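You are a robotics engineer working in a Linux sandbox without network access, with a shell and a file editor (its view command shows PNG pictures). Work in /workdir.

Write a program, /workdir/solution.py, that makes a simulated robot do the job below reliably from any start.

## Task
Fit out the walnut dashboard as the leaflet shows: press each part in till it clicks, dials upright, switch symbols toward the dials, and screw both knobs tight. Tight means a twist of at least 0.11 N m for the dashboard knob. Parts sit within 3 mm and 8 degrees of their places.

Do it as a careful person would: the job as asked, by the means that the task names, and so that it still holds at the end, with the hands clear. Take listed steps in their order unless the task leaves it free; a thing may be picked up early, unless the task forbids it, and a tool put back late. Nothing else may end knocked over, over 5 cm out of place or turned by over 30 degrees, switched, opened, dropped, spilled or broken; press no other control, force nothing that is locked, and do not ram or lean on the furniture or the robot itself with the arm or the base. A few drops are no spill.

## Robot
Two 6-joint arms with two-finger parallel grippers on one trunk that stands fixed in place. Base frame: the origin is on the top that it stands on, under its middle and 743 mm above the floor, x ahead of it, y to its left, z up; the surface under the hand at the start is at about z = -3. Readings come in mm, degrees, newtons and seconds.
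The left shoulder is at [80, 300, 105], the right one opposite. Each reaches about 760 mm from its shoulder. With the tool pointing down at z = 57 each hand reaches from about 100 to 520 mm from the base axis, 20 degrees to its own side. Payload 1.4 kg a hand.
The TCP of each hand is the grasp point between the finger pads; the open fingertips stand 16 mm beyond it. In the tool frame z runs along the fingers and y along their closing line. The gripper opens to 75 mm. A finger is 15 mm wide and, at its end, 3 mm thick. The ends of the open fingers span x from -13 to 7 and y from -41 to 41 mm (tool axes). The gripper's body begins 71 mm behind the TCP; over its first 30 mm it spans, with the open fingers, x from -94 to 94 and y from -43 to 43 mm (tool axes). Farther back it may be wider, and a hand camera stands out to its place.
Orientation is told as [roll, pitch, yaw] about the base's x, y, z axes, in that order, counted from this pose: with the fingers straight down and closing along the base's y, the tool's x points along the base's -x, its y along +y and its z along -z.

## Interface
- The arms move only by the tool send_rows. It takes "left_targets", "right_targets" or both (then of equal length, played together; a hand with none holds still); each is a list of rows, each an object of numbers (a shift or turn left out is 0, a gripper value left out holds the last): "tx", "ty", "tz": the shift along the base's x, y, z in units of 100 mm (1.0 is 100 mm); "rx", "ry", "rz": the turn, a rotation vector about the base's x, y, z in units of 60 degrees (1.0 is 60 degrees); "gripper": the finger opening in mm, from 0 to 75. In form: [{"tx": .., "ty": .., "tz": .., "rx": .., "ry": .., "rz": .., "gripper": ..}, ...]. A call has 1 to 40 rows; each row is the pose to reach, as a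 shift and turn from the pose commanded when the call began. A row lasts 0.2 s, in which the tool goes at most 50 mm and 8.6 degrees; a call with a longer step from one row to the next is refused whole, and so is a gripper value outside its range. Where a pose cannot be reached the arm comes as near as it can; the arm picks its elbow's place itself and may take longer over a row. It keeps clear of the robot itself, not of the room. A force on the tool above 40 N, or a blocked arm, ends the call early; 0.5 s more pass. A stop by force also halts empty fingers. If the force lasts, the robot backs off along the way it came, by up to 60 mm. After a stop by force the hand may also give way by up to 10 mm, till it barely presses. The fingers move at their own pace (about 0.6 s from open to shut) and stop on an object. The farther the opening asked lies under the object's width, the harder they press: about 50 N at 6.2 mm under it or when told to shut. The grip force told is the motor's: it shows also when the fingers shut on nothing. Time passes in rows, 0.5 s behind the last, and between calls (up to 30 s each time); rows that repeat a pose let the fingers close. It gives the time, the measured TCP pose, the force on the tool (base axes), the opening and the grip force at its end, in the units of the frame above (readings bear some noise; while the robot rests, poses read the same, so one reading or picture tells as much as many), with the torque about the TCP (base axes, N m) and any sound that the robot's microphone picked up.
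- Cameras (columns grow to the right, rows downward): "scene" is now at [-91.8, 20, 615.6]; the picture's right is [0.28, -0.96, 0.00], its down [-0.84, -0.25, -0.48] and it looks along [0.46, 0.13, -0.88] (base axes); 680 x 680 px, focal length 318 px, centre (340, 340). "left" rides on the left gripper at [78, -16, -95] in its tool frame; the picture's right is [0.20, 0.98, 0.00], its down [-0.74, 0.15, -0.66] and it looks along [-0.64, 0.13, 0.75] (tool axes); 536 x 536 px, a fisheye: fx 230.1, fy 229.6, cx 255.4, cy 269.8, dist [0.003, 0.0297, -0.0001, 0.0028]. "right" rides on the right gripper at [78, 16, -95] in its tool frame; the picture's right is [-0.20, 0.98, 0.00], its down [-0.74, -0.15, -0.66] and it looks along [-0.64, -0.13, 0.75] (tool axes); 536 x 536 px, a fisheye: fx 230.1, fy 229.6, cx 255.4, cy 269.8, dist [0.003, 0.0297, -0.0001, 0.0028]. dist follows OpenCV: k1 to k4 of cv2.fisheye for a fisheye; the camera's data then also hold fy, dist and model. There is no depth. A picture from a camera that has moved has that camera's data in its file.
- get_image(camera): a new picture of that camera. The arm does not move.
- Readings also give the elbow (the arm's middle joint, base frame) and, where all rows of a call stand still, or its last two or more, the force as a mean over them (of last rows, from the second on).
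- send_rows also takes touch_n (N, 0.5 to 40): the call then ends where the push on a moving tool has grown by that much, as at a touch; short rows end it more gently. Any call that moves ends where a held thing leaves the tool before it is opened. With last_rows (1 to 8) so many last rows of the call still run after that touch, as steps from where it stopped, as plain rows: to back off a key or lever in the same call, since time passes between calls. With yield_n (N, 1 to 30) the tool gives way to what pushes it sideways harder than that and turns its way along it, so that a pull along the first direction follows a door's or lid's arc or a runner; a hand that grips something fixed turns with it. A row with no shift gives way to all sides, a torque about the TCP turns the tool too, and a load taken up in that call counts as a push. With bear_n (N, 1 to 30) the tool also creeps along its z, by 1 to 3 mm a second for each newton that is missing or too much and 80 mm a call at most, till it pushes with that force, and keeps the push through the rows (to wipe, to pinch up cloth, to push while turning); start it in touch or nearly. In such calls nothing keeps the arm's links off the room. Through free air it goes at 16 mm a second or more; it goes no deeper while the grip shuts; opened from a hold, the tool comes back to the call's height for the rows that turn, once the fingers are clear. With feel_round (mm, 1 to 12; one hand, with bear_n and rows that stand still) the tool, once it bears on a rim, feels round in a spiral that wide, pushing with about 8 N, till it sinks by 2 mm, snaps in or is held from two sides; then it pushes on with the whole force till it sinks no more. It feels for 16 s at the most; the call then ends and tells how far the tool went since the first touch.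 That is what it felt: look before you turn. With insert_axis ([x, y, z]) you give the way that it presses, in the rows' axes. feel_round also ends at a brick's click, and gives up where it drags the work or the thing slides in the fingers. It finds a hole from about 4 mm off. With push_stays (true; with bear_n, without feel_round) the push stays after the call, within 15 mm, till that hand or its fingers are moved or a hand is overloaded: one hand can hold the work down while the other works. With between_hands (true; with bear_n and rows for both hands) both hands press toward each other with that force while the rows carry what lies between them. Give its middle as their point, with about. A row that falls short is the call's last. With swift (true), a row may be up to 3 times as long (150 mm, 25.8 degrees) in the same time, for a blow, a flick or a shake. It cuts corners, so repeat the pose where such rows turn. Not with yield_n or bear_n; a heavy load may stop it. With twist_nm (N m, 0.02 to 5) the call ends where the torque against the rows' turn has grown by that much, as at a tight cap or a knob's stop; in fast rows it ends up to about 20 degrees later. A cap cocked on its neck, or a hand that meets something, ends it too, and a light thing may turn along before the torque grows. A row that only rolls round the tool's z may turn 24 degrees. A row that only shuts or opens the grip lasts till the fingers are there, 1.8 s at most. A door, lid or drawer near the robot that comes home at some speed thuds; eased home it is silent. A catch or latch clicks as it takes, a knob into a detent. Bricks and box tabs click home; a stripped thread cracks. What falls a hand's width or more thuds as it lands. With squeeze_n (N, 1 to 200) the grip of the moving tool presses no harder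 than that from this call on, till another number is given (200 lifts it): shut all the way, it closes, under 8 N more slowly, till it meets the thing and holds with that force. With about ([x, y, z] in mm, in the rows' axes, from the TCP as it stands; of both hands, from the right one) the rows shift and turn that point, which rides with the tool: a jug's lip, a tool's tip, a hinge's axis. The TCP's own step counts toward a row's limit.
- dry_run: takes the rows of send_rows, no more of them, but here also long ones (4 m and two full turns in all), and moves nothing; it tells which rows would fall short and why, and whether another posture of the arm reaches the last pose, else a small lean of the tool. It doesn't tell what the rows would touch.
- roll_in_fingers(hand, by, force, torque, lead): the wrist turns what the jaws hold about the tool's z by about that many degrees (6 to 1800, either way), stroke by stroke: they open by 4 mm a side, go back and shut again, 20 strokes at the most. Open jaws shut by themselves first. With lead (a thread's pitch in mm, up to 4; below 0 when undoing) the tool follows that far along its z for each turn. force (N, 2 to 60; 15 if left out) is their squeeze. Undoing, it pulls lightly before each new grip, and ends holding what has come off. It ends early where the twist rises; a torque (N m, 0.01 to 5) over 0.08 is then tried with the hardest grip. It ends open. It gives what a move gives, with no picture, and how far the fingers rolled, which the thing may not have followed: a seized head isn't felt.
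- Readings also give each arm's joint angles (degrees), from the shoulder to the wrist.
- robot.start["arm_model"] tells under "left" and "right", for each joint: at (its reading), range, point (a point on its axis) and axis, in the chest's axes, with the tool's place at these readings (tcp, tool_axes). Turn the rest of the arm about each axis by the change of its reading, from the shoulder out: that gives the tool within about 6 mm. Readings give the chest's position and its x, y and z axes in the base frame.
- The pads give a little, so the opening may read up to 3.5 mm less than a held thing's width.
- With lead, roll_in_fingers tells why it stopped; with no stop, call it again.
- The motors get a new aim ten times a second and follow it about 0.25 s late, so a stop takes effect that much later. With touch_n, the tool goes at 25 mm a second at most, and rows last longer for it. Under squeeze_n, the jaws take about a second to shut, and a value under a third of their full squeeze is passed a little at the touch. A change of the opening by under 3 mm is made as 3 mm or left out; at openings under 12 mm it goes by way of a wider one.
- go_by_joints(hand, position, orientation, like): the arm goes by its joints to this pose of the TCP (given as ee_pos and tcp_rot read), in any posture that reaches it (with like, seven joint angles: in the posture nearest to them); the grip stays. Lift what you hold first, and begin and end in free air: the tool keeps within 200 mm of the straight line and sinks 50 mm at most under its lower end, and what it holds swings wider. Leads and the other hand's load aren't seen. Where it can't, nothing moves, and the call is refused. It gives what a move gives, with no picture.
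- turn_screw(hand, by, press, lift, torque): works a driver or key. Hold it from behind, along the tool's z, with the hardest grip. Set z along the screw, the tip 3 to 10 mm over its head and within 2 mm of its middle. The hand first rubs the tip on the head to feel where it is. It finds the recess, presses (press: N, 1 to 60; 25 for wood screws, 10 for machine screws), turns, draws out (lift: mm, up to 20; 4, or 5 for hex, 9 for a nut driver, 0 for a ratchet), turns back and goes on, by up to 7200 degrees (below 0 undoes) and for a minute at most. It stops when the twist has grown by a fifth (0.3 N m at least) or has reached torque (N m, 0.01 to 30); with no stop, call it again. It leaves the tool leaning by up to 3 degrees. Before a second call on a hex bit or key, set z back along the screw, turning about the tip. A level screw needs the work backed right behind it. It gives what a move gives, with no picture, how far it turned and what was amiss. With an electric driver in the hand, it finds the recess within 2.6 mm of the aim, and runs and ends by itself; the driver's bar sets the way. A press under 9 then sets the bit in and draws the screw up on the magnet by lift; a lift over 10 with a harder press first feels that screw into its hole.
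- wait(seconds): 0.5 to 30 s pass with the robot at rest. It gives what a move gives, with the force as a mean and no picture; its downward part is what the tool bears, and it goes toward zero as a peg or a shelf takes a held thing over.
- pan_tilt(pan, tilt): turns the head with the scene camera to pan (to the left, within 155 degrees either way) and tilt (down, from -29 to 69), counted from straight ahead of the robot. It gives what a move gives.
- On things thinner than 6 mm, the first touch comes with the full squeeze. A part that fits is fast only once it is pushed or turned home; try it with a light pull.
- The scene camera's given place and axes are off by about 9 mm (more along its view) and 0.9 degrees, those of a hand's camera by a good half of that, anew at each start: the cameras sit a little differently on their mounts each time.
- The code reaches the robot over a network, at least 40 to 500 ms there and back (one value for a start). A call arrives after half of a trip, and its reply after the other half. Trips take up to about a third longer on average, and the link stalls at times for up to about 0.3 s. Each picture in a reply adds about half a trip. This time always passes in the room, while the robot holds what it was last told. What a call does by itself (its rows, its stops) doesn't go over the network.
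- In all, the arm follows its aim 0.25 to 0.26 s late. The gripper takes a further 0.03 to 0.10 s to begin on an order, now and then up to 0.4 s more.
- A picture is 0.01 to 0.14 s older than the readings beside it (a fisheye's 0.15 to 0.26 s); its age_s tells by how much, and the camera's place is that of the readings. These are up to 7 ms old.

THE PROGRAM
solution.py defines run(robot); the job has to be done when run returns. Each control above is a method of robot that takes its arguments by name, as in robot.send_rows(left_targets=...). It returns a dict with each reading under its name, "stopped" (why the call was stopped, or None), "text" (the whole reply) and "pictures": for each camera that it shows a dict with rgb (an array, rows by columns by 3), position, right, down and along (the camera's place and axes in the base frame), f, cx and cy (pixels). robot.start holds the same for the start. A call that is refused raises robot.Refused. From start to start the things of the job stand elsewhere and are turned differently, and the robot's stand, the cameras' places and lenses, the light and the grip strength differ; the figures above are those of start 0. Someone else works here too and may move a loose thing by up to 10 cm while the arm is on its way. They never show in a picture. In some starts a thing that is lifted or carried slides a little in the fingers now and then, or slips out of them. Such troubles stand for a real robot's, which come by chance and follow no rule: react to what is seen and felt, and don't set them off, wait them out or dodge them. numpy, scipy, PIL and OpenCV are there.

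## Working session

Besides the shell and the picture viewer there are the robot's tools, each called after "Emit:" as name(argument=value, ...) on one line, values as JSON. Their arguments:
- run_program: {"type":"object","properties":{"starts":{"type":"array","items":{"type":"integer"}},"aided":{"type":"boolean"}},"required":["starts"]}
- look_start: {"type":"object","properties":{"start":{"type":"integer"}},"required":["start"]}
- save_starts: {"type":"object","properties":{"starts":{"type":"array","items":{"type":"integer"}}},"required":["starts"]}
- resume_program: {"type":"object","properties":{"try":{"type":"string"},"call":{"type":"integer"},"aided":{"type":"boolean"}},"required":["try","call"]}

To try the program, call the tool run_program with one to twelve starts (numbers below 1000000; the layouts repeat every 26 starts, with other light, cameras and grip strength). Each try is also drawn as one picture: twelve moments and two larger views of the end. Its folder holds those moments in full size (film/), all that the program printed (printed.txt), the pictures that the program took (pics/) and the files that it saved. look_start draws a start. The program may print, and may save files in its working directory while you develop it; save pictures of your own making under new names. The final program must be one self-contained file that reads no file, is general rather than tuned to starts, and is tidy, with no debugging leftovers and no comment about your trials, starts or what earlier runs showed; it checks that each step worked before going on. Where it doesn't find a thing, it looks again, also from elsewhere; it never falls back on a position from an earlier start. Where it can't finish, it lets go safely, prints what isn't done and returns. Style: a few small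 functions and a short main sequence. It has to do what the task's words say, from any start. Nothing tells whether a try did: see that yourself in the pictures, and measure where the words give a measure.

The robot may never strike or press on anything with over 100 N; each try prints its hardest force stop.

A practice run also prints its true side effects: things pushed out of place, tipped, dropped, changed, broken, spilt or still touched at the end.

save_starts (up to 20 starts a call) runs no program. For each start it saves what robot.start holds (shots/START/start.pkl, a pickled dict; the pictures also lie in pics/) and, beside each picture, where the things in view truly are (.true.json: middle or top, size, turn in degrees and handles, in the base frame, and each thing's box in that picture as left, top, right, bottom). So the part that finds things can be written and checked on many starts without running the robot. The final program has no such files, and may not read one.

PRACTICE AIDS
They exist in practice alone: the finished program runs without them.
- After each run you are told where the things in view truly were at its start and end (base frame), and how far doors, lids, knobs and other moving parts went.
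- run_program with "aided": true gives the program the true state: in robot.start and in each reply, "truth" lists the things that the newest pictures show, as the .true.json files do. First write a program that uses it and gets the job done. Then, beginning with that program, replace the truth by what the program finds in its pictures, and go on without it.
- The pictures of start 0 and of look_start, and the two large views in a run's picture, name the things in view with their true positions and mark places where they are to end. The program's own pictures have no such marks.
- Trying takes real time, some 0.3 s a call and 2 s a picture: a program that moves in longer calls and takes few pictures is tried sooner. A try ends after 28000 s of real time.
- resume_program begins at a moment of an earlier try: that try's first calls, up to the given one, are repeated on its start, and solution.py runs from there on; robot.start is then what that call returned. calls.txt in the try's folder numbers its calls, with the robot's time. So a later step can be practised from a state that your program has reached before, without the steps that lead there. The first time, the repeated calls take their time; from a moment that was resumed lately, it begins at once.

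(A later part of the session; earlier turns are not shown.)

```bash
cd /workdir/dev; cat src/10_geometry.py src/20_shapes.py src/25_parts.py src/30_arm.py
```

```text
"""Fit out the walnut dashboard: dials, vents, lamps, switches, lighter, knobs.

Lengths are in mm and angles in radians; a pose is a 4 x 4 matrix in the base frame.
"""
import collections
import contextlib
import itertools

import cv2
import numpy as np
from scipy import ndimage, optimize
from scipy.spatial.transform import Rotation

DEG = np.pi / 180
X, Y, Z = range(3)
inv, norm = np.linalg.inv, np.linalg.norm


# ---------------------------------------------------------------- geometry

def shift(x=0.0, y=0.0, z=0.0):
    p = np.stack(np.broadcast_arrays(x, y, z), -1)
    pose = np.tile(np.eye(4), p.shape[:-1] + (1, 1))
    pose[..., :3, 3] = p
    return pose


def turn(axis, angle):
    i, j = (axis + 1) % 3, (axis + 2) % 3
    pose = np.tile(np.eye(4), np.shape(angle) + (1, 1))
    pose[..., i, i] = pose[..., j, j] = np.cos(angle)
    pose[..., j, i] = np.sin(angle)
    pose[..., i, j] = -np.sin(angle)
    return pose


def nudge(v):
    """The pose of a shift v[:3] and a rotation vector v[3:]."""
    pose = shift(*v[:3])
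    pose[:3, :3] = cv2.Rodrigues(np.array(v[3:], float))[0]
    return pose


def carry(pose, points):
    """Points (n x 3, or a single one) moved by one pose or by each of many."""
    points = np.asarray(points, float)
    if points.ndim == 1:
        return pose[..., :3, :3] @ points + pose[..., :3, 3]
    return points @ np.swapaxes(pose[..., :3, :3], -1, -2) + pose[..., None, :3, 3]


def rotvec(a, b):
    """The turn from pose b to pose a, in base axes."""
    return Rotation.from_matrix(a[..., :3, :3] @ np.swapaxes(b[..., :3, :3], -1, -2)).as_rotvec()


def grid(*axes):
    return np.array(list(itertools.product(*axes)), float)


def wrap(angle):
    return (angle + np.pi) % (2 * np.pi) - np.pi


# ---------------------------------------------------------------- the arm's chain

LOW = DEG * np.array([-148, -88, 2, -88, -88, -118])
HIGH = DEG * np.array([148, 118, 175, 88, 88, 118])
UPPER_ARM, FOREARM, WRIST, ELBOW_BEND = 264.0, 252.3, 74.0, 13.77 * DEG
STRETCHED = ELBOW_BEND + 12 * DEG  # the straightest elbow that is planned with
TOOL = np.array([44.0, 0.0, 166.3])


def chain(base, q):
    """The frames of the six links and of the tool at joint angles q."""
    q = np.moveaxis(q, -1, 0)
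    steps = [base @ turn(Z, q[0]), shift(20) @ turn(Y, q[1]),
             shift(z=UPPER_ARM) @ turn(Y, q[2] - ELBOW_BEND),
             shift(z=FOREARM) @ turn(Y, q[3] + ELBOW_BEND),
             shift(z=WRIST) @ turn(X, q[4]), turn(Z, q[5]), shift(*TOOL)]
    return list(itertools.accumulate(steps, np.matmul))


def solve(base, pose):
    """The joint angles for a tool pose; where it is too far away, the arm stays a little short of straight."""
    x, y, z = np.moveaxis(carry(pose, -TOOL) - base[:3, 3], -1, 0)
    heading = np.arctan2(y, x)
    m = turn(Z, -heading) @ pose
    pitch = np.arctan2(m[..., 0, 2], m[..., 2, 2]) % (2 * np.pi)
    r, h = np.hypot(x, y) - 20 - WRIST * np.sin(pitch), z - WRIST * np.cos(pitch)
    c = np.clip((r * r + h * h - UPPER_ARM ** 2 - FOREARM ** 2) / (2 * UPPER_ARM * FOREARM), -1, np.cos(9 * DEG))
    bend = np.arccos(c)
    lift = np.arctan2(r, h) - np.arctan2(FOREARM * np.sin(bend), UPPER_ARM + FOREARM * c)
    elbow = bend + ELBOW_BEND
    return np.stack([heading, lift, elbow, pitch - lift - elbow, -np.arcsin(np.clip(m[..., 1, 2], -1, 1)),
                     np.arctan2(m[..., 1, 0], m[..., 1, 1])], -1)


# ---------------------------------------------------------------- the gripper

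DOWN = turn(Y, np.pi)
OPEN = 75.0
PINCH, FINGERTIP = np.array([1.0, 0.0, 11.5]), np.array([2.0, 0.0, 16.0])  # where parts are held and pressed
# A finger's cross-sections in the tool frame: z, x of its back edge, thickness.
FINGER = np.array([(16, -4, 2), (0, -16, 5.5), (-20, -34, 10.5), (-38, -59, 17), (-58, -91, 24), (-75, -91, 24)])
FINGER_FRONT = 7.0
# Balls that fill a finger (x, y from its pad, z, radius) and the rest of the hand (x, y, z, radius).
FINGER_BALLS = np.array([(4.5, 1.5, 14, 2), (-2, 1.5, 14, 2), (4, 2.5, 6, 3), (-8, 2.5, 5, 3), (3, 4, -5, 4.5),
                         (-15, 4, -7, 4.5), (1, 6, -20, 7), (-28, 6, -22, 6), (-2, 9, -38, 10), (-46, 8, -39, 9),
                         (-4, 11, -57, 13), (-34, 11, -57, 13), (-64, 11, -54, 12), (-82, 7, -59, 10),
                         (-82, 18, -59, 10)])
HAND_BALLS = np.array([(x, y, -77, 14) for x in (-84, -44, -4) for y in (-31, 0, 31)]
                      + [(-44, 0, z, 32) for z in (-105, -140, -175)]
                      + [(-82, 0, -98, 18), (10, 5, -122, 10), (45, 10, -119, 10)])


# The robot keeps a wider hull clear of itself: the rims of the open fingers, whatever their opening, and the camera.
RIM = np.array([(6, 39, 16, 3.5), (5, 45, -13, 5), (4, 62, -55, 6), (-11, 44, -63, 23), (-87, 56, -57, 12),
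                (-30, 43, -30, 14), (-10, 39, 17, 3)])
HULL = np.vstack([*np.linspace(RIM, np.roll(RIM, 1, 0), 4, endpoint=False)])
HULL = np.vstack([HULL, HULL * [1, -1, 1, 1], (86, 18, -103, 12.5), (99, 15, -109, 6), (90, 27, -110, 11),
                  (-86, 0, -85, 15), (-44, 0, -150, 25)])


def hand_balls(width, side):
    """Balls (x, y, z, radius) that fill the hand and its camera, in the tool frame."""
    finger = FINGER_BALLS + [0, width / 2, 0, 0]
    return np.vstack([finger, finger * [1, -1, 1, 1], HAND_BALLS * [1, -side, 1, 1], [(89, -19 * side, -108, 21)]])


def finger_pieces(width):
    """The corners of convex pieces that make up both fingers."""
    return [np.array([(x, sign * (width / 2 + y), z) for z, back, thickness in pair
                      for x, y in ((back, 0), (FINGER_FRONT, 0), (FINGER_FRONT, thickness), (back, thickness))])
            for sign in (-1, 1) for pair in zip(FINGER, FINGER[1:])]


# ---------------------------------------------------------------- the dashboard

# The panel's frame: on its top, x to the right along the rows, y toward the dials.
PANEL_HALF, PANEL_HEIGHT, BENCH_HALF = (235, 95), 72.0, (585, 360)
LABELS = np.array([(x, 17, 0) for x in (-114, -38, 38, 114)] + [(x, -21, 0) for x in (-50, 0, 50)]
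                  + [(x, -78, 0) for x in (-100, -50, 0, 50, 100)] + [(x, -68, 0) for x in (-200, -148, 190)], float)
LABEL_SIZE = np.array([30, 7.5])
STUDS, STUD_HEIGHT = [(-200, -44), (-148, -44)], 13.0
LEAFLET_HALF, LEAFLET_LENGTH, LEAFLET_LEAN = 210, 308, 30 * DEG
# The leaflet's nine drawings: middle, width, height and slant in degrees.
DRAWINGS = [(-135, 233, 112, 45, -10), (-1, 223, 96, 39, -10), (134, 221, 93, 37, -10),
            (-132, 131, 128, 54, -10), (0, 138, 102, 42, -10), (109, 141, 84, 51, -8),
            (-109, 45, 82, 52, -6), (0, 58, 111, 46, -10), (134, 54, 120, 48, 0)]


class Box:
    """An obstacle: a box about the origin of its pose, its upright edges rounded."""

    def __init__(self, pose, half, rounding=0.0):
        self.pose, self.half, self.rounding = pose, np.array(half, float), rounding

    def distance(self, points):
        p = abs(carry(inv(self.pose), points)) - self.half
        x, y, z = p[..., 0] + self.rounding, p[..., 1] + self.rounding, p[..., 2]
        side = np.hypot(np.maximum(x, 0), np.maximum(y, 0)) + np.minimum(np.maximum(x, y), 0) - self.rounding
        return np.hypot(np.maximum(side, 0), np.maximum(z, 0)) + np.minimum(np.maximum(side, z), 0)

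    def blocks(self, eye, points):
        """Whether the box lies between the eye and each point."""
        a, b = carry(inv(self.pose), eye), carry(inv(self.pose), points)
        near, far = np.sort([(sign * self.half - a) / (b - a + 1e-9) for sign in (-1, 1)], 0)
        return np.maximum(near.max(-1), 0) < np.minimum(far.min(-1), 1)


def clearance(centres, radii, boxes):
    """The least gap between any ball and any box, for each set of balls (up to 60 mm)."""
    gap = np.full(centres.shape[:-1], 60.0)
    for box in boxes:
        extent = abs(box.pose[:3, :3]) @ box.half + 60 + radii.max()
        near = ((abs(centres[..., 0] - box.pose[0, 3]) < extent[0]) & (abs(centres[..., 1] - box.pose[1, 3]) < extent[1])
                & (abs(centres[..., 2] - box.pose[2, 3]) < extent[2]))
        gap[near] = np.minimum(gap[near], box.distance(centres[near]) - np.broadcast_to(radii, gap.shape)[near])
    return gap.min(-1)


# ---------------------------------------------------------------- the parts

BLACK, PAINT, CREAM, METAL, STEEL = range(5)
TELLING = np.array([1, 1, 1, 0.4, 0.3])  # how much each finish counts; metal mirrors what is round it


class Shape:
    """A body stacked along z from rings: (z, half width, finish up to the next ring).

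    z = 0 rests on the panel once the part is home. With oblong, it has corners and is that much longer in y.
    """

    def __init__(self, name, rings, rests, oblong=None):
        self.name, self.oblong = name, oblong
        self.z, self.r, finishes = np.array(rings, float).T
        self.bottom, self.top = self.z[0], self.z[-1]
        self.half = np.array([self.r.max(), self.r.max() + (oblong or 0), (self.top - self.bottom) / 2])
        self.middle = np.array([0, 0, self.bottom + self.half[2]])
        radius = norm(self.half[:2]) if oblong else self.half[0] + 2
        self.balls = np.array([(0, 0, self.bottom + radius / 2, radius), (0, 0, self.top - radius / 2, radius)])
        cuts = np.ceil(np.hypot(np.diff(self.z), np.diff(self.r)) / 4)
        steps = np.concatenate([i + np.arange(n) / n for i, n in enumerate(cuts)] + [[len(cuts)]])
        z, r = (np.interp(steps, np.arange(len(rings)), column)[:, None] for column in (self.z, self.r))
        x, y = np.cos(np.arange(41) * np.pi / 20), np.sin(np.arange(41) * np.pi / 20)
        if oblong:
            x, y = [x, y] / np.maximum(abs(x), abs(y))
        self.mesh(np.stack([r * x, (r + (oblong or 0)) * y, z + 0 * x], -1), finishes[steps[:-1].astype(int)])
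        poses = [turn(Y, tilt * DEG) @ turn(Z, spin * DEG) @ shift(*-self.middle) for tilt, spin in rests]
        self.rests = [shift(z=-carry(pose, self.edges)[:, 2].min()) @ pose for pose in poses]

    def mesh(self, corners, finishes):
        """Facets with their areas and finishes, and the edges between each two of them."""
        a, b, c, d = corners[:-1, :-1], corners[:-1, 1:], corners[1:, 1:], corners[1:, :-1]
        self.facets, self.areas = (a + b + c + d).reshape(-1, 3) / 4, np.cross(c - a, d - b).reshape(-1, 3) / 2
        self.finishes = np.repeat(finishes, a.shape[1]).astype(int)
        self.streaky = (self.finishes >= METAL) & (abs(self.areas[:, 2]) < norm(self.areas, axis=1) / 3)
        index = np.arange(len(self.facets)).reshape(a.shape[:2])
        self.edges = np.concatenate([b + c, (c + d)[:-1]]).reshape(-1, 3) / 2
        self.spans = np.concatenate([c - b, (c - d)[:-1]]).reshape(-1, 3)
        self.between = np.stack([np.r_[index, index[:-1]].ravel(), np.r_[np.roll(index, -1, 1), index[1:]].ravel()])

    def exposed(self, points, eye):
        """Whether the body leaves the line from each point to the eye free."""
        rays = (eye - points) / norm(eye - points, axis=1, keepdims=True)
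        x, y, z = (points + rays * np.array([1, 2, 4, 7, 10, 14, 19, 25, 32, 40])[:, None, None]).T
        r = np.maximum(abs(x), abs(y) - self.oblong) if self.oblong else np.hypot(x, y)
        return (r > np.interp(z, self.z, self.r, 0, 0) - 0.4).all(1)

    def aspect(self, eye):
        """What an eye sees: the outlines' edges, and the facets with their apparent areas."""
        rays = eye - self.facets
        areas = (self.areas * rays).sum(1) / norm(rays, axis=1)
        looks = np.where(areas > 0, self.finishes, -1)[self.between]
        edges, facets = np.flatnonzero(looks[0] != looks[1]), np.flatnonzero(areas > 0)[::2]
        facets = facets[self.exposed(self.facets[facets], eye)]
        return edges[self.exposed(self.edges[edges], eye)], facets, 2 * areas[facets]


def bezelled(body, rim):
    return [(-34, 0, body), (-34, 24.2, body), (-32, 25.8, body), (0, 25.8, rim), (0, 28.6, rim), (9.7, 28.6, rim)]


# Rests are (tilt, spin) in degrees; the first is how the part is delivered.
DIAL = Shape("dial", bezelled(PAINT, METAL) + [(9.7, 24.3, BLACK), (9.7, 18.1, PAINT), (9.7, 13.8, BLACK), (9.7, 0, BLACK)],
             [(0, 0), (85, 0), (180, 0)])
VENT = Shape("vent", bezelled(BLACK, BLACK) + [(9.7, 5, METAL), (9.7, 0, METAL)], [(0, 0), (85, 0), (180, 0)])
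LAMP = Shape("lamp", [(-21.5, 0, BLACK), (-21.5, 3.9, BLACK), (-19.5, 5.9, BLACK), (0, 5.9, METAL), (0, 9, METAL),
                      (2.3, 9, METAL), (2.3, 8.6, PAINT), (10, 8.3, PAINT), (13, 7.3, PAINT), (13.5, 5, PAINT),
                      (13.5, 0, PAINT)], [(90, 0), (79, 0), (0, 0), (180, 0)])
SWITCH = Shape("switch", [(-25, 0, BLACK), (-25, 9.4, BLACK), (0, 9.8, PAINT), (0, 12.4, PAINT), (7.9, 12.4, PAINT),
                          (7.9, 8.8, PAINT), (11.8, 8.8, PAINT), (11.8, 0, PAINT)],
               [(84, 0), (83, 90), (0, 0), (180, 0)], oblong=4.4)
LIGHTER = Shape("lighter", [(-25.7, 0, STEEL), (-25.7, 9.8, STEEL), (-24, 10.4, STEEL), (0, 10.4, METAL), (0, 13.3, METAL),
                            (15.5, 12.5, METAL), (15.5, 8.1, BLACK), (16, 8.1, BLACK), (16, 0, BLACK)],
                [(83, 0), (0, 0), (180, 0)])
KNOB = Shape("knob", [(0, 0, BLACK), (0, 7.85, BLACK), (11.2, 7.85, BLACK), (12.7, 13.5, BLACK), (23.2, 13.8, BLACK),
                      (25.7, 11.4, BLACK), (25.8, 8.25, CREAM), (25.8, 0, CREAM)], [(0, 0), (90, 0), (180, 0)])
BLOCK = Shape("block", [(0, 0, PAINT), (0, 20, PAINT), (26, 20, PAINT), (26, 0, PAINT)], [(0, 0)], 50)

HUES = {"red": (0, 13), "wooden": (27, 11), "yellow": (47, 11), "green": (135, 35), "blue": (220, 30)}
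# The leaflet's steps: shape, colour and place on the panel.
JOBS = [(DIAL, "yellow", -114, 54), (DIAL, "blue", -38, 54), (DIAL, "green", 38, 54), (DIAL, "red", 114, 54),
        (VENT, "black", -190, 54), (VENT, "black", 190, 54),
        (LAMP, "green", -50, -5), (LAMP, "red", 0, -5), (LAMP, "blue", 50, -5),
        (SWITCH, "white", -100, -52), (SWITCH, "blue", -50, -52), (SWITCH, "red", 0, -52),
        (SWITCH, "green", 50, -52), (SWITCH, "yellow", 100, -52), (LIGHTER, "chrome", 190, -44),
        (KNOB, "black", *STUDS[0]), (KNOB, "black", *STUDS[1])]


class Part:
    def __init__(self, shape, colour, *place):
        self.shape, self.colour, self.place = shape, colour, place
        self.name = f"{colour} {shape.name}"
        self.pose = None
        self.decoys, self.mishaps = [], []  # places where it was looked for in vain; tool poses at its setbacks
        self.presses_left = 0  # once it sits in its hole
        self.carried = self.done = False

    def centre(self):
        return carry(self.pose, self.shape.middle)

    def box(self):
        shape = self.shape
        return Box(self.pose @ shift(*shape.middle), shape.half, 0 if shape.oblong else shape.half[0])


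# ---------------------------------------------------------------- an arm

# The spread of what calibration finds: joint zeros, camera shift and turn, base shift and lean.
ERROR_SPREAD = np.r_[DEG * np.array([1, 0.7, 0.7, 2, 2, 2]), [6] * 3, [0.5 * DEG] * 3, [8, 8, 4], [1.2 * DEG] * 2]
SAG = DEG * np.array([0, 1.7, 0.3, 2.1, 2.6, 0]) / 1000  # per mm of the hand's lever
WRIST_PLAY, BASE_PLAY = DEG * np.array([0, 0, 0, 0.1, 0.14, 0]), 0.11 * DEG


class Setback(Exception):
    """A step did not work; the part has to be looked for and tried again."""


class Arm:
    def __init__(self, robot, name):
        self.robot, self.name = robot, name
        model, picture = robot.start["arm_model"][name], robot.start["pictures"][name]
        self.base = shift(*model["point"][0][:2], round(robot.start["chest position"][2]) + model["point"][1][2])
        self.side = np.sign(self.base[1, 3])
        self.errors = np.zeros(len(ERROR_SPREAD))
        self.held, self.hold = None, None
        self.clicks, self.q = 0, None
        self.note(robot.start)
        self.aim, self.aim_known = self.read_pose, False
        self.lens, self.grey = Lens(picture), np.float32(150)
        self.mount = inv(self.read_pose) @ camera_pose(picture)
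        self.rest = DEG * np.array([25 * self.side, -35, 110, 60, 0, 0])

    def note(self, reply):
        self.reply = reply
        roll, pitch, yaw = DEG * np.array(reply[self.name + "_tcp_rot"])
        self.read_pose = shift(*reply[self.name + "_ee_pos"]) @ turn(Z, yaw) @ turn(Y, pitch) @ turn(X, roll) @ DOWN
        self.width = reply[self.name + "_width"]
        self.force = np.array(reply[self.name + "_wrist_force"])
        self.follow(self.read_pose)

    def follow(self, read_pose):
        """Take the joint angles from a reading; the first link trails its motor by the gear's play."""
        q = solve(self.base, read_pose)
        if self.q is not None:
            q[0] = np.clip(self.q[0], q[0] - BASE_PLAY, q[0] + BASE_PLAY)
        self.q = q

    # The calibrated model.

    def sag(self, q):
        links = chain(self.base, q)
        weight = carry(links[5], [5, 0, 70])
        lever = np.stack([np.cross(weight - link[..., :3, 3], link[..., :3, axis])[..., 2]
                          for link, axis in zip(links, (Z, Y, Y, Y, X, Z))], -1)
        return SAG * lever + WRIST_PLAY * np.tanh(lever / 8)

    def true_base(self):
        return self.base @ nudge(np.r_[self.errors[12:], 0])

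    def true_mount(self):
        return shift(*self.errors[6:9]) @ self.mount @ nudge(np.r_[0, 0, 0, self.errors[9:12]])

    def links(self, q):
        return chain(self.true_base(), q + self.errors[:6] + self.sag(q))

    def tool(self):
        return self.links(self.q)[-1]

    def aimed(self):
        return self.links(solve(self.base, self.aim))[-1]

    def angles(self, pose):
        """The angles to command for a true tool pose."""
        q = solve(np.eye(4), inv(self.true_base()) @ pose) - self.errors[:6]
        return q - self.sag(q)

    def joints(self, pose, spare=2 * DEG):
        """The same, but NaN where the arm cannot take the pose."""
        q = self.angles(pose)
        fits = ((q > LOW + spare) & (q < HIGH - spare)).all(-1) & (q[..., 2] > STRETCHED + spare)
        return np.where(fits[..., None], q, np.nan)

    def balls(self, q, width, laden=True):
        """Centres and radii of balls that fill the hand, its load and the arm from the elbow on."""
        links = self.links(q)
        sets = [(links[6], hand_balls(width, self.side)),
                (links[3], np.array([(-70, 0, WRIST, 42), (0, 0, 0, 45), (-45, 0, 25, 35)])),
                (links[2], np.array([(-25, 0, z, 48) for z in (0, 65, 130, 190)]))]
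        if laden and self.held:
            sets.append((links[6] @ self.hold, self.held.shape.balls))
        return np.concatenate([carry(link, b[:, :3]) for link, b in sets], -2), np.concatenate([b[:, 3] for _, b in sets])

    def boxes(self, q=None):
        """Boxes round the shoulder, the upper arm, the forearm and the hand."""
        links = self.links(self.q if q is None else q)
        return [Box(self.true_base() @ shift(z=-30), (42, 42, 72), 42),
                Box(links[1] @ shift(z=UPPER_ARM / 2), (40, 45, UPPER_ARM / 2 + 30), 30),
                Box(links[2] @ shift(-25, 0, FOREARM / 2), (50, 50, FOREARM / 2 + 45), 30),
                Box(links[6] @ shift(0, 0, -110), (115, 60, 126), 30)]

    def self_gap(self, q):
        """The hand's gap to what the robot keeps it from, or the wrist's to the zone over the shoulder."""
        links, hull = chain(self.base, q), HULL * [1, -self.side, 1, 1]
        opposite = shift(y=-2 * self.base[1, 3]) @ self.base
        mounts = [Box(base @ shift(0, y, -100), (depth, 42, 50), 38)
                  for base in (self.base, opposite) for y, depth in ((-68, 42), (0, 38), (68, 42))]
        gaps = [clearance(carry(links[6], hull[:, :3]), hull[:, 3], mounts) - 3, (inv(links[0]) @ links[4])[..., 0, 3] - 70]
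        true_links, resting = self.links(q), chain(opposite, self.rest * [-1, 1, 1, 1, 1, 1])
        for upper, hand, margin in ((links, links, 3), (true_links, true_links, -4), (resting, links, 7)):
            x, y, z = carry(inv(upper[1]) @ hand[6], hull[:, :3]).T
            for back, length, radius in ((7, 39, 50), (4, UPPER_ARM, 36)):
                away = np.sqrt((x + back) ** 2 + y ** 2 + (z - np.clip(z, -5, length)) ** 2).T
                gaps.append((away - hull[:, 3]).min(-1) - radius - margin)
        return np.min(gaps, 0)

    # Moves.

    def call(self, control, **arguments):
        """Run one of the robot's controls. False if the hand is not aimed where rows told it to go."""
        try:
            reply = getattr(self.robot, control)(**arguments)
        except self.robot.Refused as refusal:
            raise Setback(f"{control} was refused: {refusal}") from refusal
        self.note(reply)
        self.clicks += "snap" in reply["text"] or "click" in reply["text"]
        if control != "send_rows" or reply["stopped"] or "out of reach" in reply["text"]:
            self.aim, self.aim_known = self.read_pose, False
            return False
        return True

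    def send(self, poses, gripper=None, **options):
        """Command poses as rows, and a moment to come to rest. False if the call ended early."""
        poses = [*poses, poses[-1], poses[-1]]
        for first in range(0, len(poses), 40):
            batch = np.array(poses[first:first + 40])
            steps = np.c_[(batch - self.aim)[:, :3, 3] / 100, rotvec(batch, self.aim) / (60 * DEG)]
            rows = [dict(zip(("tx", "ty", "tz", "rx", "ry", "rz"), step)) for step in steps.tolist()]
            if gripper is not None:
                rows[0]["gripper"] = float(np.clip(gripper, 0, OPEN))
            arrived = self.call("send_rows", **{self.name + "_targets": rows}, **options)
            if arrived:
                self.aim = batch[-1]
            if self.held and self.width < 6:
                raise Setback("it slipped out of the fingers")
            if not arrived:
                return False
        return True

    def resync(self):
        """In free air, make the commanded pose known again. The robot refuses this close to itself; then it has to wait."""
        aim = self.read_pose
        with contextlib.suppress(Setback):
            self.call("go_by_joints", hand=self.name, position=self.reply[self.name + "_ee_pos"],
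                      orientation=self.reply[self.name + "_tcp_rot"])
            self.aim, self.aim_known = aim, True

    def sweep(self, stations, gripper=None, pace=1.0):
        """Go through joint stations, easing in and out."""
        if not self.aim_known:
            self.resync()
        stations = np.vstack([solve(self.base, self.aim), *stations])
        q = np.concatenate([np.linspace(a, b, 200) for a, b in zip(stations, stations[1:])])
        poses = chain(self.base, q)[-1]
        effort = np.r_[0, np.cumsum(np.maximum(norm(np.diff(poses[:, :3, 3], axis=0), axis=1) / 42,
                                               norm(rotvec(poses[1:], poses[:-1]), axis=1) / (7.2 * DEG)))] / pace
        count = int(effort[-1]) + 3
        speed = np.minimum(np.minimum(np.arange(count) + 1, count - np.arange(count)), 3)
        marks = np.cumsum(speed) / speed.sum() * effort[-1]
        rows = chain(self.base, np.stack([np.interp(marks, effort, column) for column in q.T], -1))[-1]
        if not self.send(rows, gripper):
            raise Setback("the arm was stopped on its way")

    def line(self, pose, step=12.0, gripper=None, **options):
        """Aim the true tool straight to a pose, as far as the arm can follow."""
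        start = self.aimed() @ shift(*PINCH)
        move, spin = carry(pose, PINCH) - start[:3, 3], start[:3, :3].T @ rotvec(pose, start)
        count = int(max(norm(move) / step, norm(spin) / (5 * DEG))) + 1
        q = self.angles(np.array([shift(*move * t) @ start @ nudge(np.r_[0, 0, 0, spin * t]) @ shift(*-PINCH)
                                  for t in np.arange(1, count + 1) / count]))
        return self.send(chain(self.base, np.clip(q, LOW, HIGH))[-1], gripper, **options)

    def glide(self, x=0.0, y=0.0, z=0.0, **options):
        return self.line(shift(x, y, z) @ self.aimed(), **options)

    def approach(self, pose, point, within):
        """Go to a near pose and work off the joints' friction till a point of the tool is there, within (aside, high)."""
        self.line(pose @ inv(self.tool()) @ self.aimed(), 8)
        for tries_left in range(6, -1, -1):
            tool = self.tool()
            miss, twist = carry(pose, point) - carry(tool, point), rotvec(pose, tool)
            off = np.array([norm(miss[:2]), abs(miss[2])]) > within
            blocked = norm(miss) > 20 or norm(self.force) > 12
            if not tries_left or blocked or not (off.any() or norm(twist) > 1 * DEG):
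                return miss
            pivot = shift(*carry(self.aimed(), point))
            self.line(pivot @ nudge(np.r_[miss * [0.8, 0.8, 0.55], 0.7 * twist]) @ inv(pivot) @ self.aimed())

    def lower(self, pose, point, lag):
        """Let the tool down to a pose, or till it lags that far behind its aim. Gives the height that is left."""
        slack = (carry(self.tool(), point) - carry(self.aimed(), point))[2]
        for _ in range(30):
            miss = carry(pose, point) - carry(self.tool(), point)
            behind = (carry(self.tool(), point) - carry(self.aimed(), point))[2] - slack
            if miss[2] > -1 or behind > lag or not self.glide(*miss[:2] / 2, max(miss[2], -3)):
                break
        if behind > lag:
            self.glide(z=behind)
        return -miss[2]

    def grip(self, opening, **options):
        self.send([self.aim], opening, **options)
```

```bash
cd /workdir/dev; cat src/40_view.py src/50_finding.py
```

```text
# ---------------------------------------------------------------- pictures

SIGHT = 480.0  # how far off a small part can still be made out


def camera_pose(picture):
    pose = shift(*picture["position"])
    pose[:3, :3] = Rotation.from_matrix(np.c_[picture["right"], picture["down"], picture["along"]]).as_matrix()
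    return pose


def sample(image, pixels, how=cv2.INTER_LINEAR):
    """The image's values at an array of (column, row) places."""
    flat = np.asarray(pixels, np.float32).reshape(-1, 2)
    table = np.pad(flat, ((0, 1024 - len(flat) % 1024), (0, 0))).reshape(-1, 1024, 2)
    values = cv2.remap(image, table, None, how).reshape((-1,) + image.shape[2:])
    return values[:len(flat)].reshape(np.shape(pixels)[:-1] + image.shape[2:])


def plane(xs, ys):
    return np.stack(np.broadcast_arrays(xs[None], ys[:, None], 0.0), -1)


def peak(values):
    """The place (between samples) and the height of the maximum along the last axis."""
    i = np.argmax(values[..., 1:-1], -1) + 1
    a, b, c = (np.take_along_axis(values, i[..., None] + k, -1)[..., 0] for k in (-1, 0, 1))
    return i + np.clip(0.5 * (a - c) / np.minimum(a - 2 * b + c, -1e-9), -1, 1), b


class Lens:
    def __init__(self, picture):
        self.focal = np.array([picture["f"], picture["fy"]])
        self.centre = np.array([picture["cx"], picture["cy"]])
        self.bend = np.r_[picture["dist"][::-1], 1]
        self.shape = picture["rgb"].shape[:2]

    def project(self, points):
        off = np.hypot(points[..., 0], points[..., 1]) + 1e-9
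        angle = np.arctan2(off, points[..., 2])
        scale = angle * np.polyval(self.bend, angle ** 2) / off
        return points[..., :2] * scale[..., None] * self.focal + self.centre


def open_field(lens, hands):
    """The pixels that grippers leave free; each is given as its pose before the camera and its opening."""
    free = cv2.circle(np.zeros(lens.shape, np.uint8), lens.centre.round().astype(int).tolist(), 268, 1, -1)
    for pose, width in hands:
        for piece in finger_pieces(width):
            cv2.fillConvexPoly(free, cv2.convexHull(lens.project(carry(pose, piece)).round().astype(np.int32)), 0)
    free[int(lens.project(carry(hands[0][0], [(-90, 0, -62), (7, 0, -62)]))[:, 1].min()):] = 0
    return cv2.erode(free, np.ones((7, 7), np.uint8), borderValue=0)


class View:
    """A picture from a hand's camera, with the camera's pose and what stands in its way."""

    def __init__(self, arm, rgb, screens, hands):
        self.arm, self.rgb, self.screens, self.q = arm, rgb, screens, arm.q
        self.place()
        self.field = open_field(arm.lens, [(inv(self.camera) @ hand.tool(), hand.width) for hand in hands])

    def place(self, correction=np.eye(4)):
        self.tool = correction @ self.arm.links(self.q)[-1]
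        self.camera = self.tool @ self.arm.true_mount()
        return self

    def colours(self, pixels):
        """In units of the table's grey."""
        return sample(self.rgb, pixels) / self.arm.grey

    def project(self, points):
        return self.arm.lens.project(carry(inv(self.camera), points))

    def covers(self, spots):
        return self.shows(spots) & (norm(spots - self.camera[:3, 3], axis=1) < SIGHT)

    def shows(self, points, boxes=()):
        seen = sample(self.field, self.project(points), cv2.INTER_NEAREST) > 0
        for box in [*self.screens, *boxes]:
            seen &= ~box.blocks(self.camera[:3, 3], points)
        return seen


# ---------------------------------------------------------------- calibration marks

def find_labels(view, panel, half):
    """Where the view shows grey name plates on the wood, in the panel's frame."""
    redness = view.rgb[..., 0].astype(np.float32) - view.rgb[..., 2]

    def look(image, points):
        return sample(image, view.project(carry(panel, points)), cv2.INTER_CUBIC)

    area = plane(np.arange(-half[0], half[0]), np.arange(-half[1], half[1]))
    plate = np.pad(np.zeros((7, 29), np.float32), ((3, 3), (6, 6)), constant_values=1)
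    likeness = cv2.matchTemplate(look(redness, area), plate, cv2.TM_CCOEFF_NORMED)
    found = []
    for row, column in np.argwhere((likeness > 0.65) & (likeness == ndimage.maximum_filter(likeness, (11, 31)))):
        centre = area[row + 6, column + 20]
        patch = look(redness, centre + plane(np.arange(-80, 81) / 4, np.arange(-30, 31) / 4))
        ends = []
        for profile in (patch[22:39].mean(0), patch[:, 36:125].mean(1)):
            slope, middle = ndimage.gaussian_filter1d(profile, 3, order=1), len(profile) // 2
            ends.append([peak(-slope[middle::-1]), peak(slope[middle:])])
        reach, contrast = np.moveaxis(ends, -1, 0)
        rim = centre + grid([-17.5, 0, 17.5], [-5.5, 5.5], [0])
        if ((abs(reach.sum(1) / 4 / LABEL_SIZE - 1) < [0.2, 0.35]).all() and contrast.min() > 0.6
                and look(view.rgb, rim).max() < 240 and look(redness, rim).min() > 12):
            found.append(centre + np.r_[(reach[:, 1] - reach[:, 0]) / 8, 0])
    return np.reshape(found, (-1, 3))


def name_labels(points):
    """For found plates, the index of each in LABELS (or -1), from their pattern alone."""
    seen, known = points @ [1, 1j, 0], LABELS @ [1, 1j, 0]
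    i, j, k, m = np.indices((len(seen), len(seen), len(known), len(known))).reshape(4, -1)
    scale = (known[k] - known[m]) / (seen[i] - seen[j] + 1e-9)
    keep = (abs(scale - 1) < 0.3) & (k < m)
    if keep.any():
        misses = abs((scale[keep, None] * (seen - seen[i[keep], None]) + known[k[keep], None])[..., None] - known)
        best = misses[np.maximum(0, 1 - (misses.min(2) / 8) ** 2).sum(1).argmax()]
        if (best.min(1) < 8).sum() >= 8:
            return np.where(best.min(1) < 8, best.argmin(1), -1)
    return np.full(len(seen), -1)


# ---------------------------------------------------------------- finding parts

PITCH = 1.5  # of the grid on which places are tried
RESTING = np.array([3, 3, 0, 0, 0, 0.2])  # the spread of a pose on a level top


def evidence(rgb, colour):
    """From -1 to 1, how much each pixel (1 = the table's grey) looks like each finish."""
    hue, saturation, value = cv2.split(cv2.cvtColor(rgb, cv2.COLOR_RGB2HSV))
    vivid = np.clip((saturation * value / (value + 0.15) - 0.22) / 0.1, -1, 1)
    black = np.minimum((0.66 - value) / 0.22, -vivid)
    cream = np.minimum((value + 2.5 * (rgb[..., 1] - rgb[..., 2]) - 1.15) / 0.2, (0.4 - saturation) / 0.1)
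    paint = cream
    if colour in HUES:
        middle, spread = HUES[colour]
        paint = np.minimum(vivid, (spread - abs((hue - middle + 180) % 360 - 180)) / 3)
    glint = cv2.morphologyEx(value, cv2.MORPH_GRADIENT, np.ones((3, 3))) / 0.15 - 0.5
    grey = np.minimum(0.5 - vivid, 0.7 - black)
    return np.clip([black, paint, cream, np.minimum(glint, grey), np.minimum(0.6, grey)], -1, 1)


def edge_field(rgb):
    """The strength of edges (0 to 1) times the cosine and sine of twice their direction."""
    rgb = cv2.GaussianBlur(np.log(rgb + 0.25), (0, 0), 0.7)
    rows, columns = np.gradient(rgb, axis=(0, 1))
    field = ((rows - 1j * columns) ** 2).mean(-1)
    field /= abs(field) + 0.05 ** 2
    return [field.real, field.imag]


def template(shape, pose, eye):
    """What the eye would see of a shape, cast on the plane z = 0: places, layers, their weights and their worth."""
    def cast(points):
        points = carry(pose, points)
        return (eye + (points - eye) * eye[2] / (eye[2] - points[:, 2:])) @ [1, 1j, 0]

    edges, facets, areas = shape.aspect(carry(inv(pose), eye))
    areas = areas / 6 * TELLING[shape.finishes[facets]]
    streaks = shape.streaky[facets] & (abs(pose[2, 2]) < 0.5)  # lights show on metal as lines along its axis
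    lines = np.vstack([shape.edges[edges], shape.facets[facets[streaks]]])
    spans = cast(lines + np.vstack([shape.spans[edges], np.tile([0, 0, 1], (streaks.sum(), 1))])) - cast(lines)
    lengths = abs(spans[:len(edges)]) * TELLING[shape.finishes[shape.between[:, edges]]].max(0)
    spans = np.exp(2j * np.angle(spans)) * np.r_[lengths, areas[streaks]]
    return (cast(np.vstack([shape.facets[facets], lines, lines])), np.r_[shape.finishes[facets], np.repeat([5, 6], len(lines))],
            np.r_[areas, spans.real, spans.imag], np.r_[areas, lengths, np.zeros(len(lines) + streaks.sum())])


def match(view, part, poses, reach, boxes):
    """How well the view agrees with each pose, shifted over a level grid: the score and its greatest possible value."""
    frame = shift(*carry(poses[0], part.shape.middle))
    if not reach:
        frame[:3, :3] = view.camera[:3, :3]
    size = int(1.5 * norm(part.shape.half) / PITCH) + 4
    area = carry(frame, plane(*[PITCH * np.arange(-size - reach, size + reach + 1)] * 2))
    rgb, seen = view.colours(view.project(area)), view.shows(area, boxes)
    rgb /= np.clip(np.percentile(np.r_[rgb[seen, 1], 1], 65), 0.65, 1.3)
    layers = (np.array([*evidence(rgb, part.colour), *edge_field(rgb), seen]) * seen).astype(np.float32)
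    windows = np.lib.stride_tricks.sliding_window_view(layers, (2 * reach + 1,) * 2, (1, 2))
    results = []
    for pose in inv(frame) @ poses:
        places, kinds, weights, worth = template(part.shape, pose, (inv(frame) @ view.camera)[:3, 3])
        columns, rows = np.clip(np.round(np.array([places.real, places.imag]) / PITCH).astype(int) + size, 0, 2 * size)
        results.append([np.tensordot(np.float32(weights), windows[kinds, rows, columns], 1),
                        np.tensordot(np.float32(worth), windows[-1, rows, columns], 1) + 0.1 * worth.sum()])
    return np.moveaxis(results, 1, 0)


def agreement(views, part, poses, reach, boxes):
    score, most = sum(match(view, part, np.array(poses), reach, boxes) for view in views)
    return score / most if reach else score.ravel() / most.mean()


def edge_misses(view, shape, poses, reach, boxes):
    """Across the first pose's outline: how far the picture's edges and the other poses' outlines lie from it."""
    edges = shape.aspect(carry(inv(poses[0]), view.camera[:3, 3]))[0]
    edges = edges[view.shows(carry(poses[0], shape.edges[edges]), boxes)]
    pixels = view.project(carry(poses, shape.edges[edges]))
    spans = view.project(carry(poses[0], shape.edges[edges] + shape.spans[edges])) - pixels[0]
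    lengths = norm(spans, axis=1) + 1e-9
    normals = spans[:, ::-1] * [1, -1] / lengths[:, None]
    steps = np.arange(-reach - 1, reach + 1.1, 0.5)
    places = pixels[0, :, None] + steps[:, None] * normals[:, None]
    lines = np.mean([view.colours(places + spans[:, None] * side) for side in (-0.33, 0, 0.33)], 0)
    slopes = norm(lines[:, 3:] - lines[:, :-3], axis=-1)
    middles = (steps[3:] + steps[:-3]) / 2
    where, height = peak(slopes * np.exp(-0.7 * (middles / reach) ** 2))
    strengths = np.clip(height / 0.15 - 0.15, 0, 1)
    return ((pixels[1:] - pixels[0]) * normals).sum(-1).T, middles[0] + where / 2, lengths, strengths


def refine(views, shape, pose, spread, axes=np.eye(4), boxes=(), reaches=(5, 4, 3, 2, 2)):
    """Draw a pose onto the pictures' edges, within a spread (3 shifts, 3 turns) along the given axes.

    Gives the pose and the share of its outline that lies on edges.
    """
    frame = shift(*carry(pose, shape.middle) - axes[:3, 3]) @ axes
    values, share = np.zeros(6), 0.0

    def moved(amounts):
        return frame @ nudge(amounts * spread) @ inv(frame) @ pose

    for reach in reaches:
        poses = np.array([moved(values + step) for step in np.r_[np.zeros((1, 6)), 0.01 * np.eye(6)]])
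        found = [edge_misses(view, shape, poses, reach, boxes) for view in views]
        slopes, misses, lengths, strengths = map(np.concatenate, zip(*found))
        slopes, step = slopes / 0.01, np.zeros(6)
        for scale in (reach, reach / 2, reach / 3, reach / 3):
            trusted = slopes.T * lengths * strengths / 8 / (1 + ((misses - slopes @ step) / scale) ** 2)
            step = np.linalg.solve(trusted @ slopes + np.eye(6), trusted @ misses - values)
        values += step
        share = strengths[abs(misses - slopes @ step) < 0.9].sum() / max(len(misses), 20)
    return moved(values), share


def search(views, part, place, rests, reach, boxes=()):
    """The likeliest poses of the part at rest near a place on a level top, each with its agreement (0 to 1)."""
    poses = []
    for rest in rests:
        period = 360 if abs(rest[2, 2]) < 0.9 else 180 if part.shape.oblong else 1
        poses += list(shift(*place) @ turn(Z, np.arange(0, period, 12) * DEG) @ rest)
    reach = int(reach / PITCH)
    score = agreement(views, part, poses, reach, boxes)
    tops = np.argwhere(score == ndimage.maximum_filter(score, 3))
    tops = tops[np.argsort(-score[tuple(tops.T)])[:4]]
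    return [(score[i, y, x], shift(PITCH * (x - reach), PITCH * (y - reach)) @ poses[i]) for i, y, x in tops]


def locate(views, part, place, rests, reach, boxes=()):
    """The agreement (0 to 1) and exact pose of the part near a place."""
    fits = []
    for score, rough in search(views, part, place, rests, reach, boxes):
        for slide in (0, -2, 2) if abs(rough[2, 2]) < 0.9 else [0]:
            pose, share = refine(views, part.shape, shift(*slide * rough[:2, 2]) @ rough, RESTING, boxes=boxes)
            fits.append((0.7 * score + 0.3 * share - 0.08 * (pose[2, 2] < -0.9), pose))
    score, pose = max(fits, key=lambda fit: fit[0])
    seen = max(view.shows(carry(pose, part.shape.facets), boxes).mean() for view in views)
    return score * min(1, seen / (0.4 if part.colour in HUES else 0.8)), pose  # a glimpse tells little but for its hue


def standing_out(views, area, boxes):
    """The places of an area of the table that are not bare in the views."""
    total, count = 0, 0.3
    for view in views:
        rgb = view.rgb / view.arm.grey
        value = rgb.mean(-1)
        odd = np.clip(np.maximum(np.maximum(np.ptp(rgb, axis=-1) / 0.2 - 0.6, (0.6 - value) / 0.15),
                                 cv2.morphologyEx(value, cv2.MORPH_GRADIENT, np.ones((3, 3))) / 0.2 - 0.6), 0, 1)
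        weight = view.shows(area, boxes) * (400 / norm(area - view.camera[:3, 3], axis=-1)) ** 4
        total, count = total + weight * sample(odd, view.project(area)), count + weight
    odd = cv2.GaussianBlur((total / count) ** 2, (0, 0), 2.2)
    return area[(odd > 0.12) & (odd == ndimage.maximum_filter(odd, 7))]


def spot_parts(cell, views, parts, places, rests=slice(None)):
    """Set the poses of those missing parts that the views show near places 10 mm over a level top."""
    missing = [part for part in parts if part.pose is None]
    known, fixed = cell.part_boxes(), cell.fixtures()
    finds = []
    for place in places:
        near = sorted((view for view in views if view.shows(place, known)), key=lambda view: norm(view.camera[:3, 3] - place))
        if not near or any(box.distance(place) < 4 for box in known + fixed):
            continue
        patch = near[0].colours(near[0].project(place + plane(*[np.arange(-30, 30, PITCH)] * 2)))
        for part in {part.name: part for part in missing}.values():
            if part.colour not in HUES or (evidence(patch, part.colour)[PAINT] > 0).sum() > 10:
                reach = 12 + 0.6 * part.shape.half[1]
                score, pose = locate(near[:3], part, place - [0, 0, 10], part.shape.rests[rests], reach, known)
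                doubts = [norm(decoy - place) < 40 for decoy in part.decoys] + [foot.distance(place) < 8 for foot in cell.feet()]
                finds.append((score - 0.08 * sum(doubts), pose, part))
    for score, pose, like in sorted(finds, key=lambda find: -find[0] - 0.25 * (find[2].shape.half[1] > 25)):
        part = next((part for part in missing if part.name == like.name and part.pose is None), None)
        boxes = cell.part_boxes() + fixed
        if part and score > 0.33 and all(box.distance(carry(pose, part.shape.middle)) > 5 for box in boxes):
            part.pose = pose


def dial_top(view, pose):
    """The turn to the top of a dial's face, as a complex number: its coloured arc is open at the bottom."""
    angles = np.arange(0, 360, 2) * DEG
    ring = carry(pose @ turn(Z, angles), [(0, radius, DIAL.top) for radius in (15.7, 16.7, 17.7)])
    chroma = np.ptp(view.colours(view.project(ring)), axis=-1).mean(1) + 1e-6
    arc = np.clip(3 * chroma / np.percentile(chroma, 60) - 1, 0, 1)
    return 4 * np.mean(arc * np.exp(1j * angles)) * view.shows(ring).all()


def switch_top(view, pose):
    """Above zero if a switch's symbol lies toward its y, else below."""
    face = carry(pose, plane(np.arange(-6, 6.1, 0.5), np.arange(-11, 11.1, 0.5)) + [0, 0, SWITCH.top])
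    rgb = view.colours(view.project(face)) + 1e-6
    mark = norm(rgb - np.median(rgb, (0, 1)), axis=-1) / norm(np.median(rgb, (0, 1)))
    return 10 * (mark[-18:].mean() - mark[:18].mean()) * view.shows(face).all()


def facing(views, shape, pose):
    """A standing dial's or switch's pose with its y toward the top of its face, and how clearly that shows."""
    read = dial_top if shape is DIAL else switch_top
    top = sum(read(view, refine([view], shape, pose, RESTING * [1, 1, 0, 0, 0, 0])[0]) for view in views)
    return pose @ turn(Z, np.angle(top)), abs(top)
```

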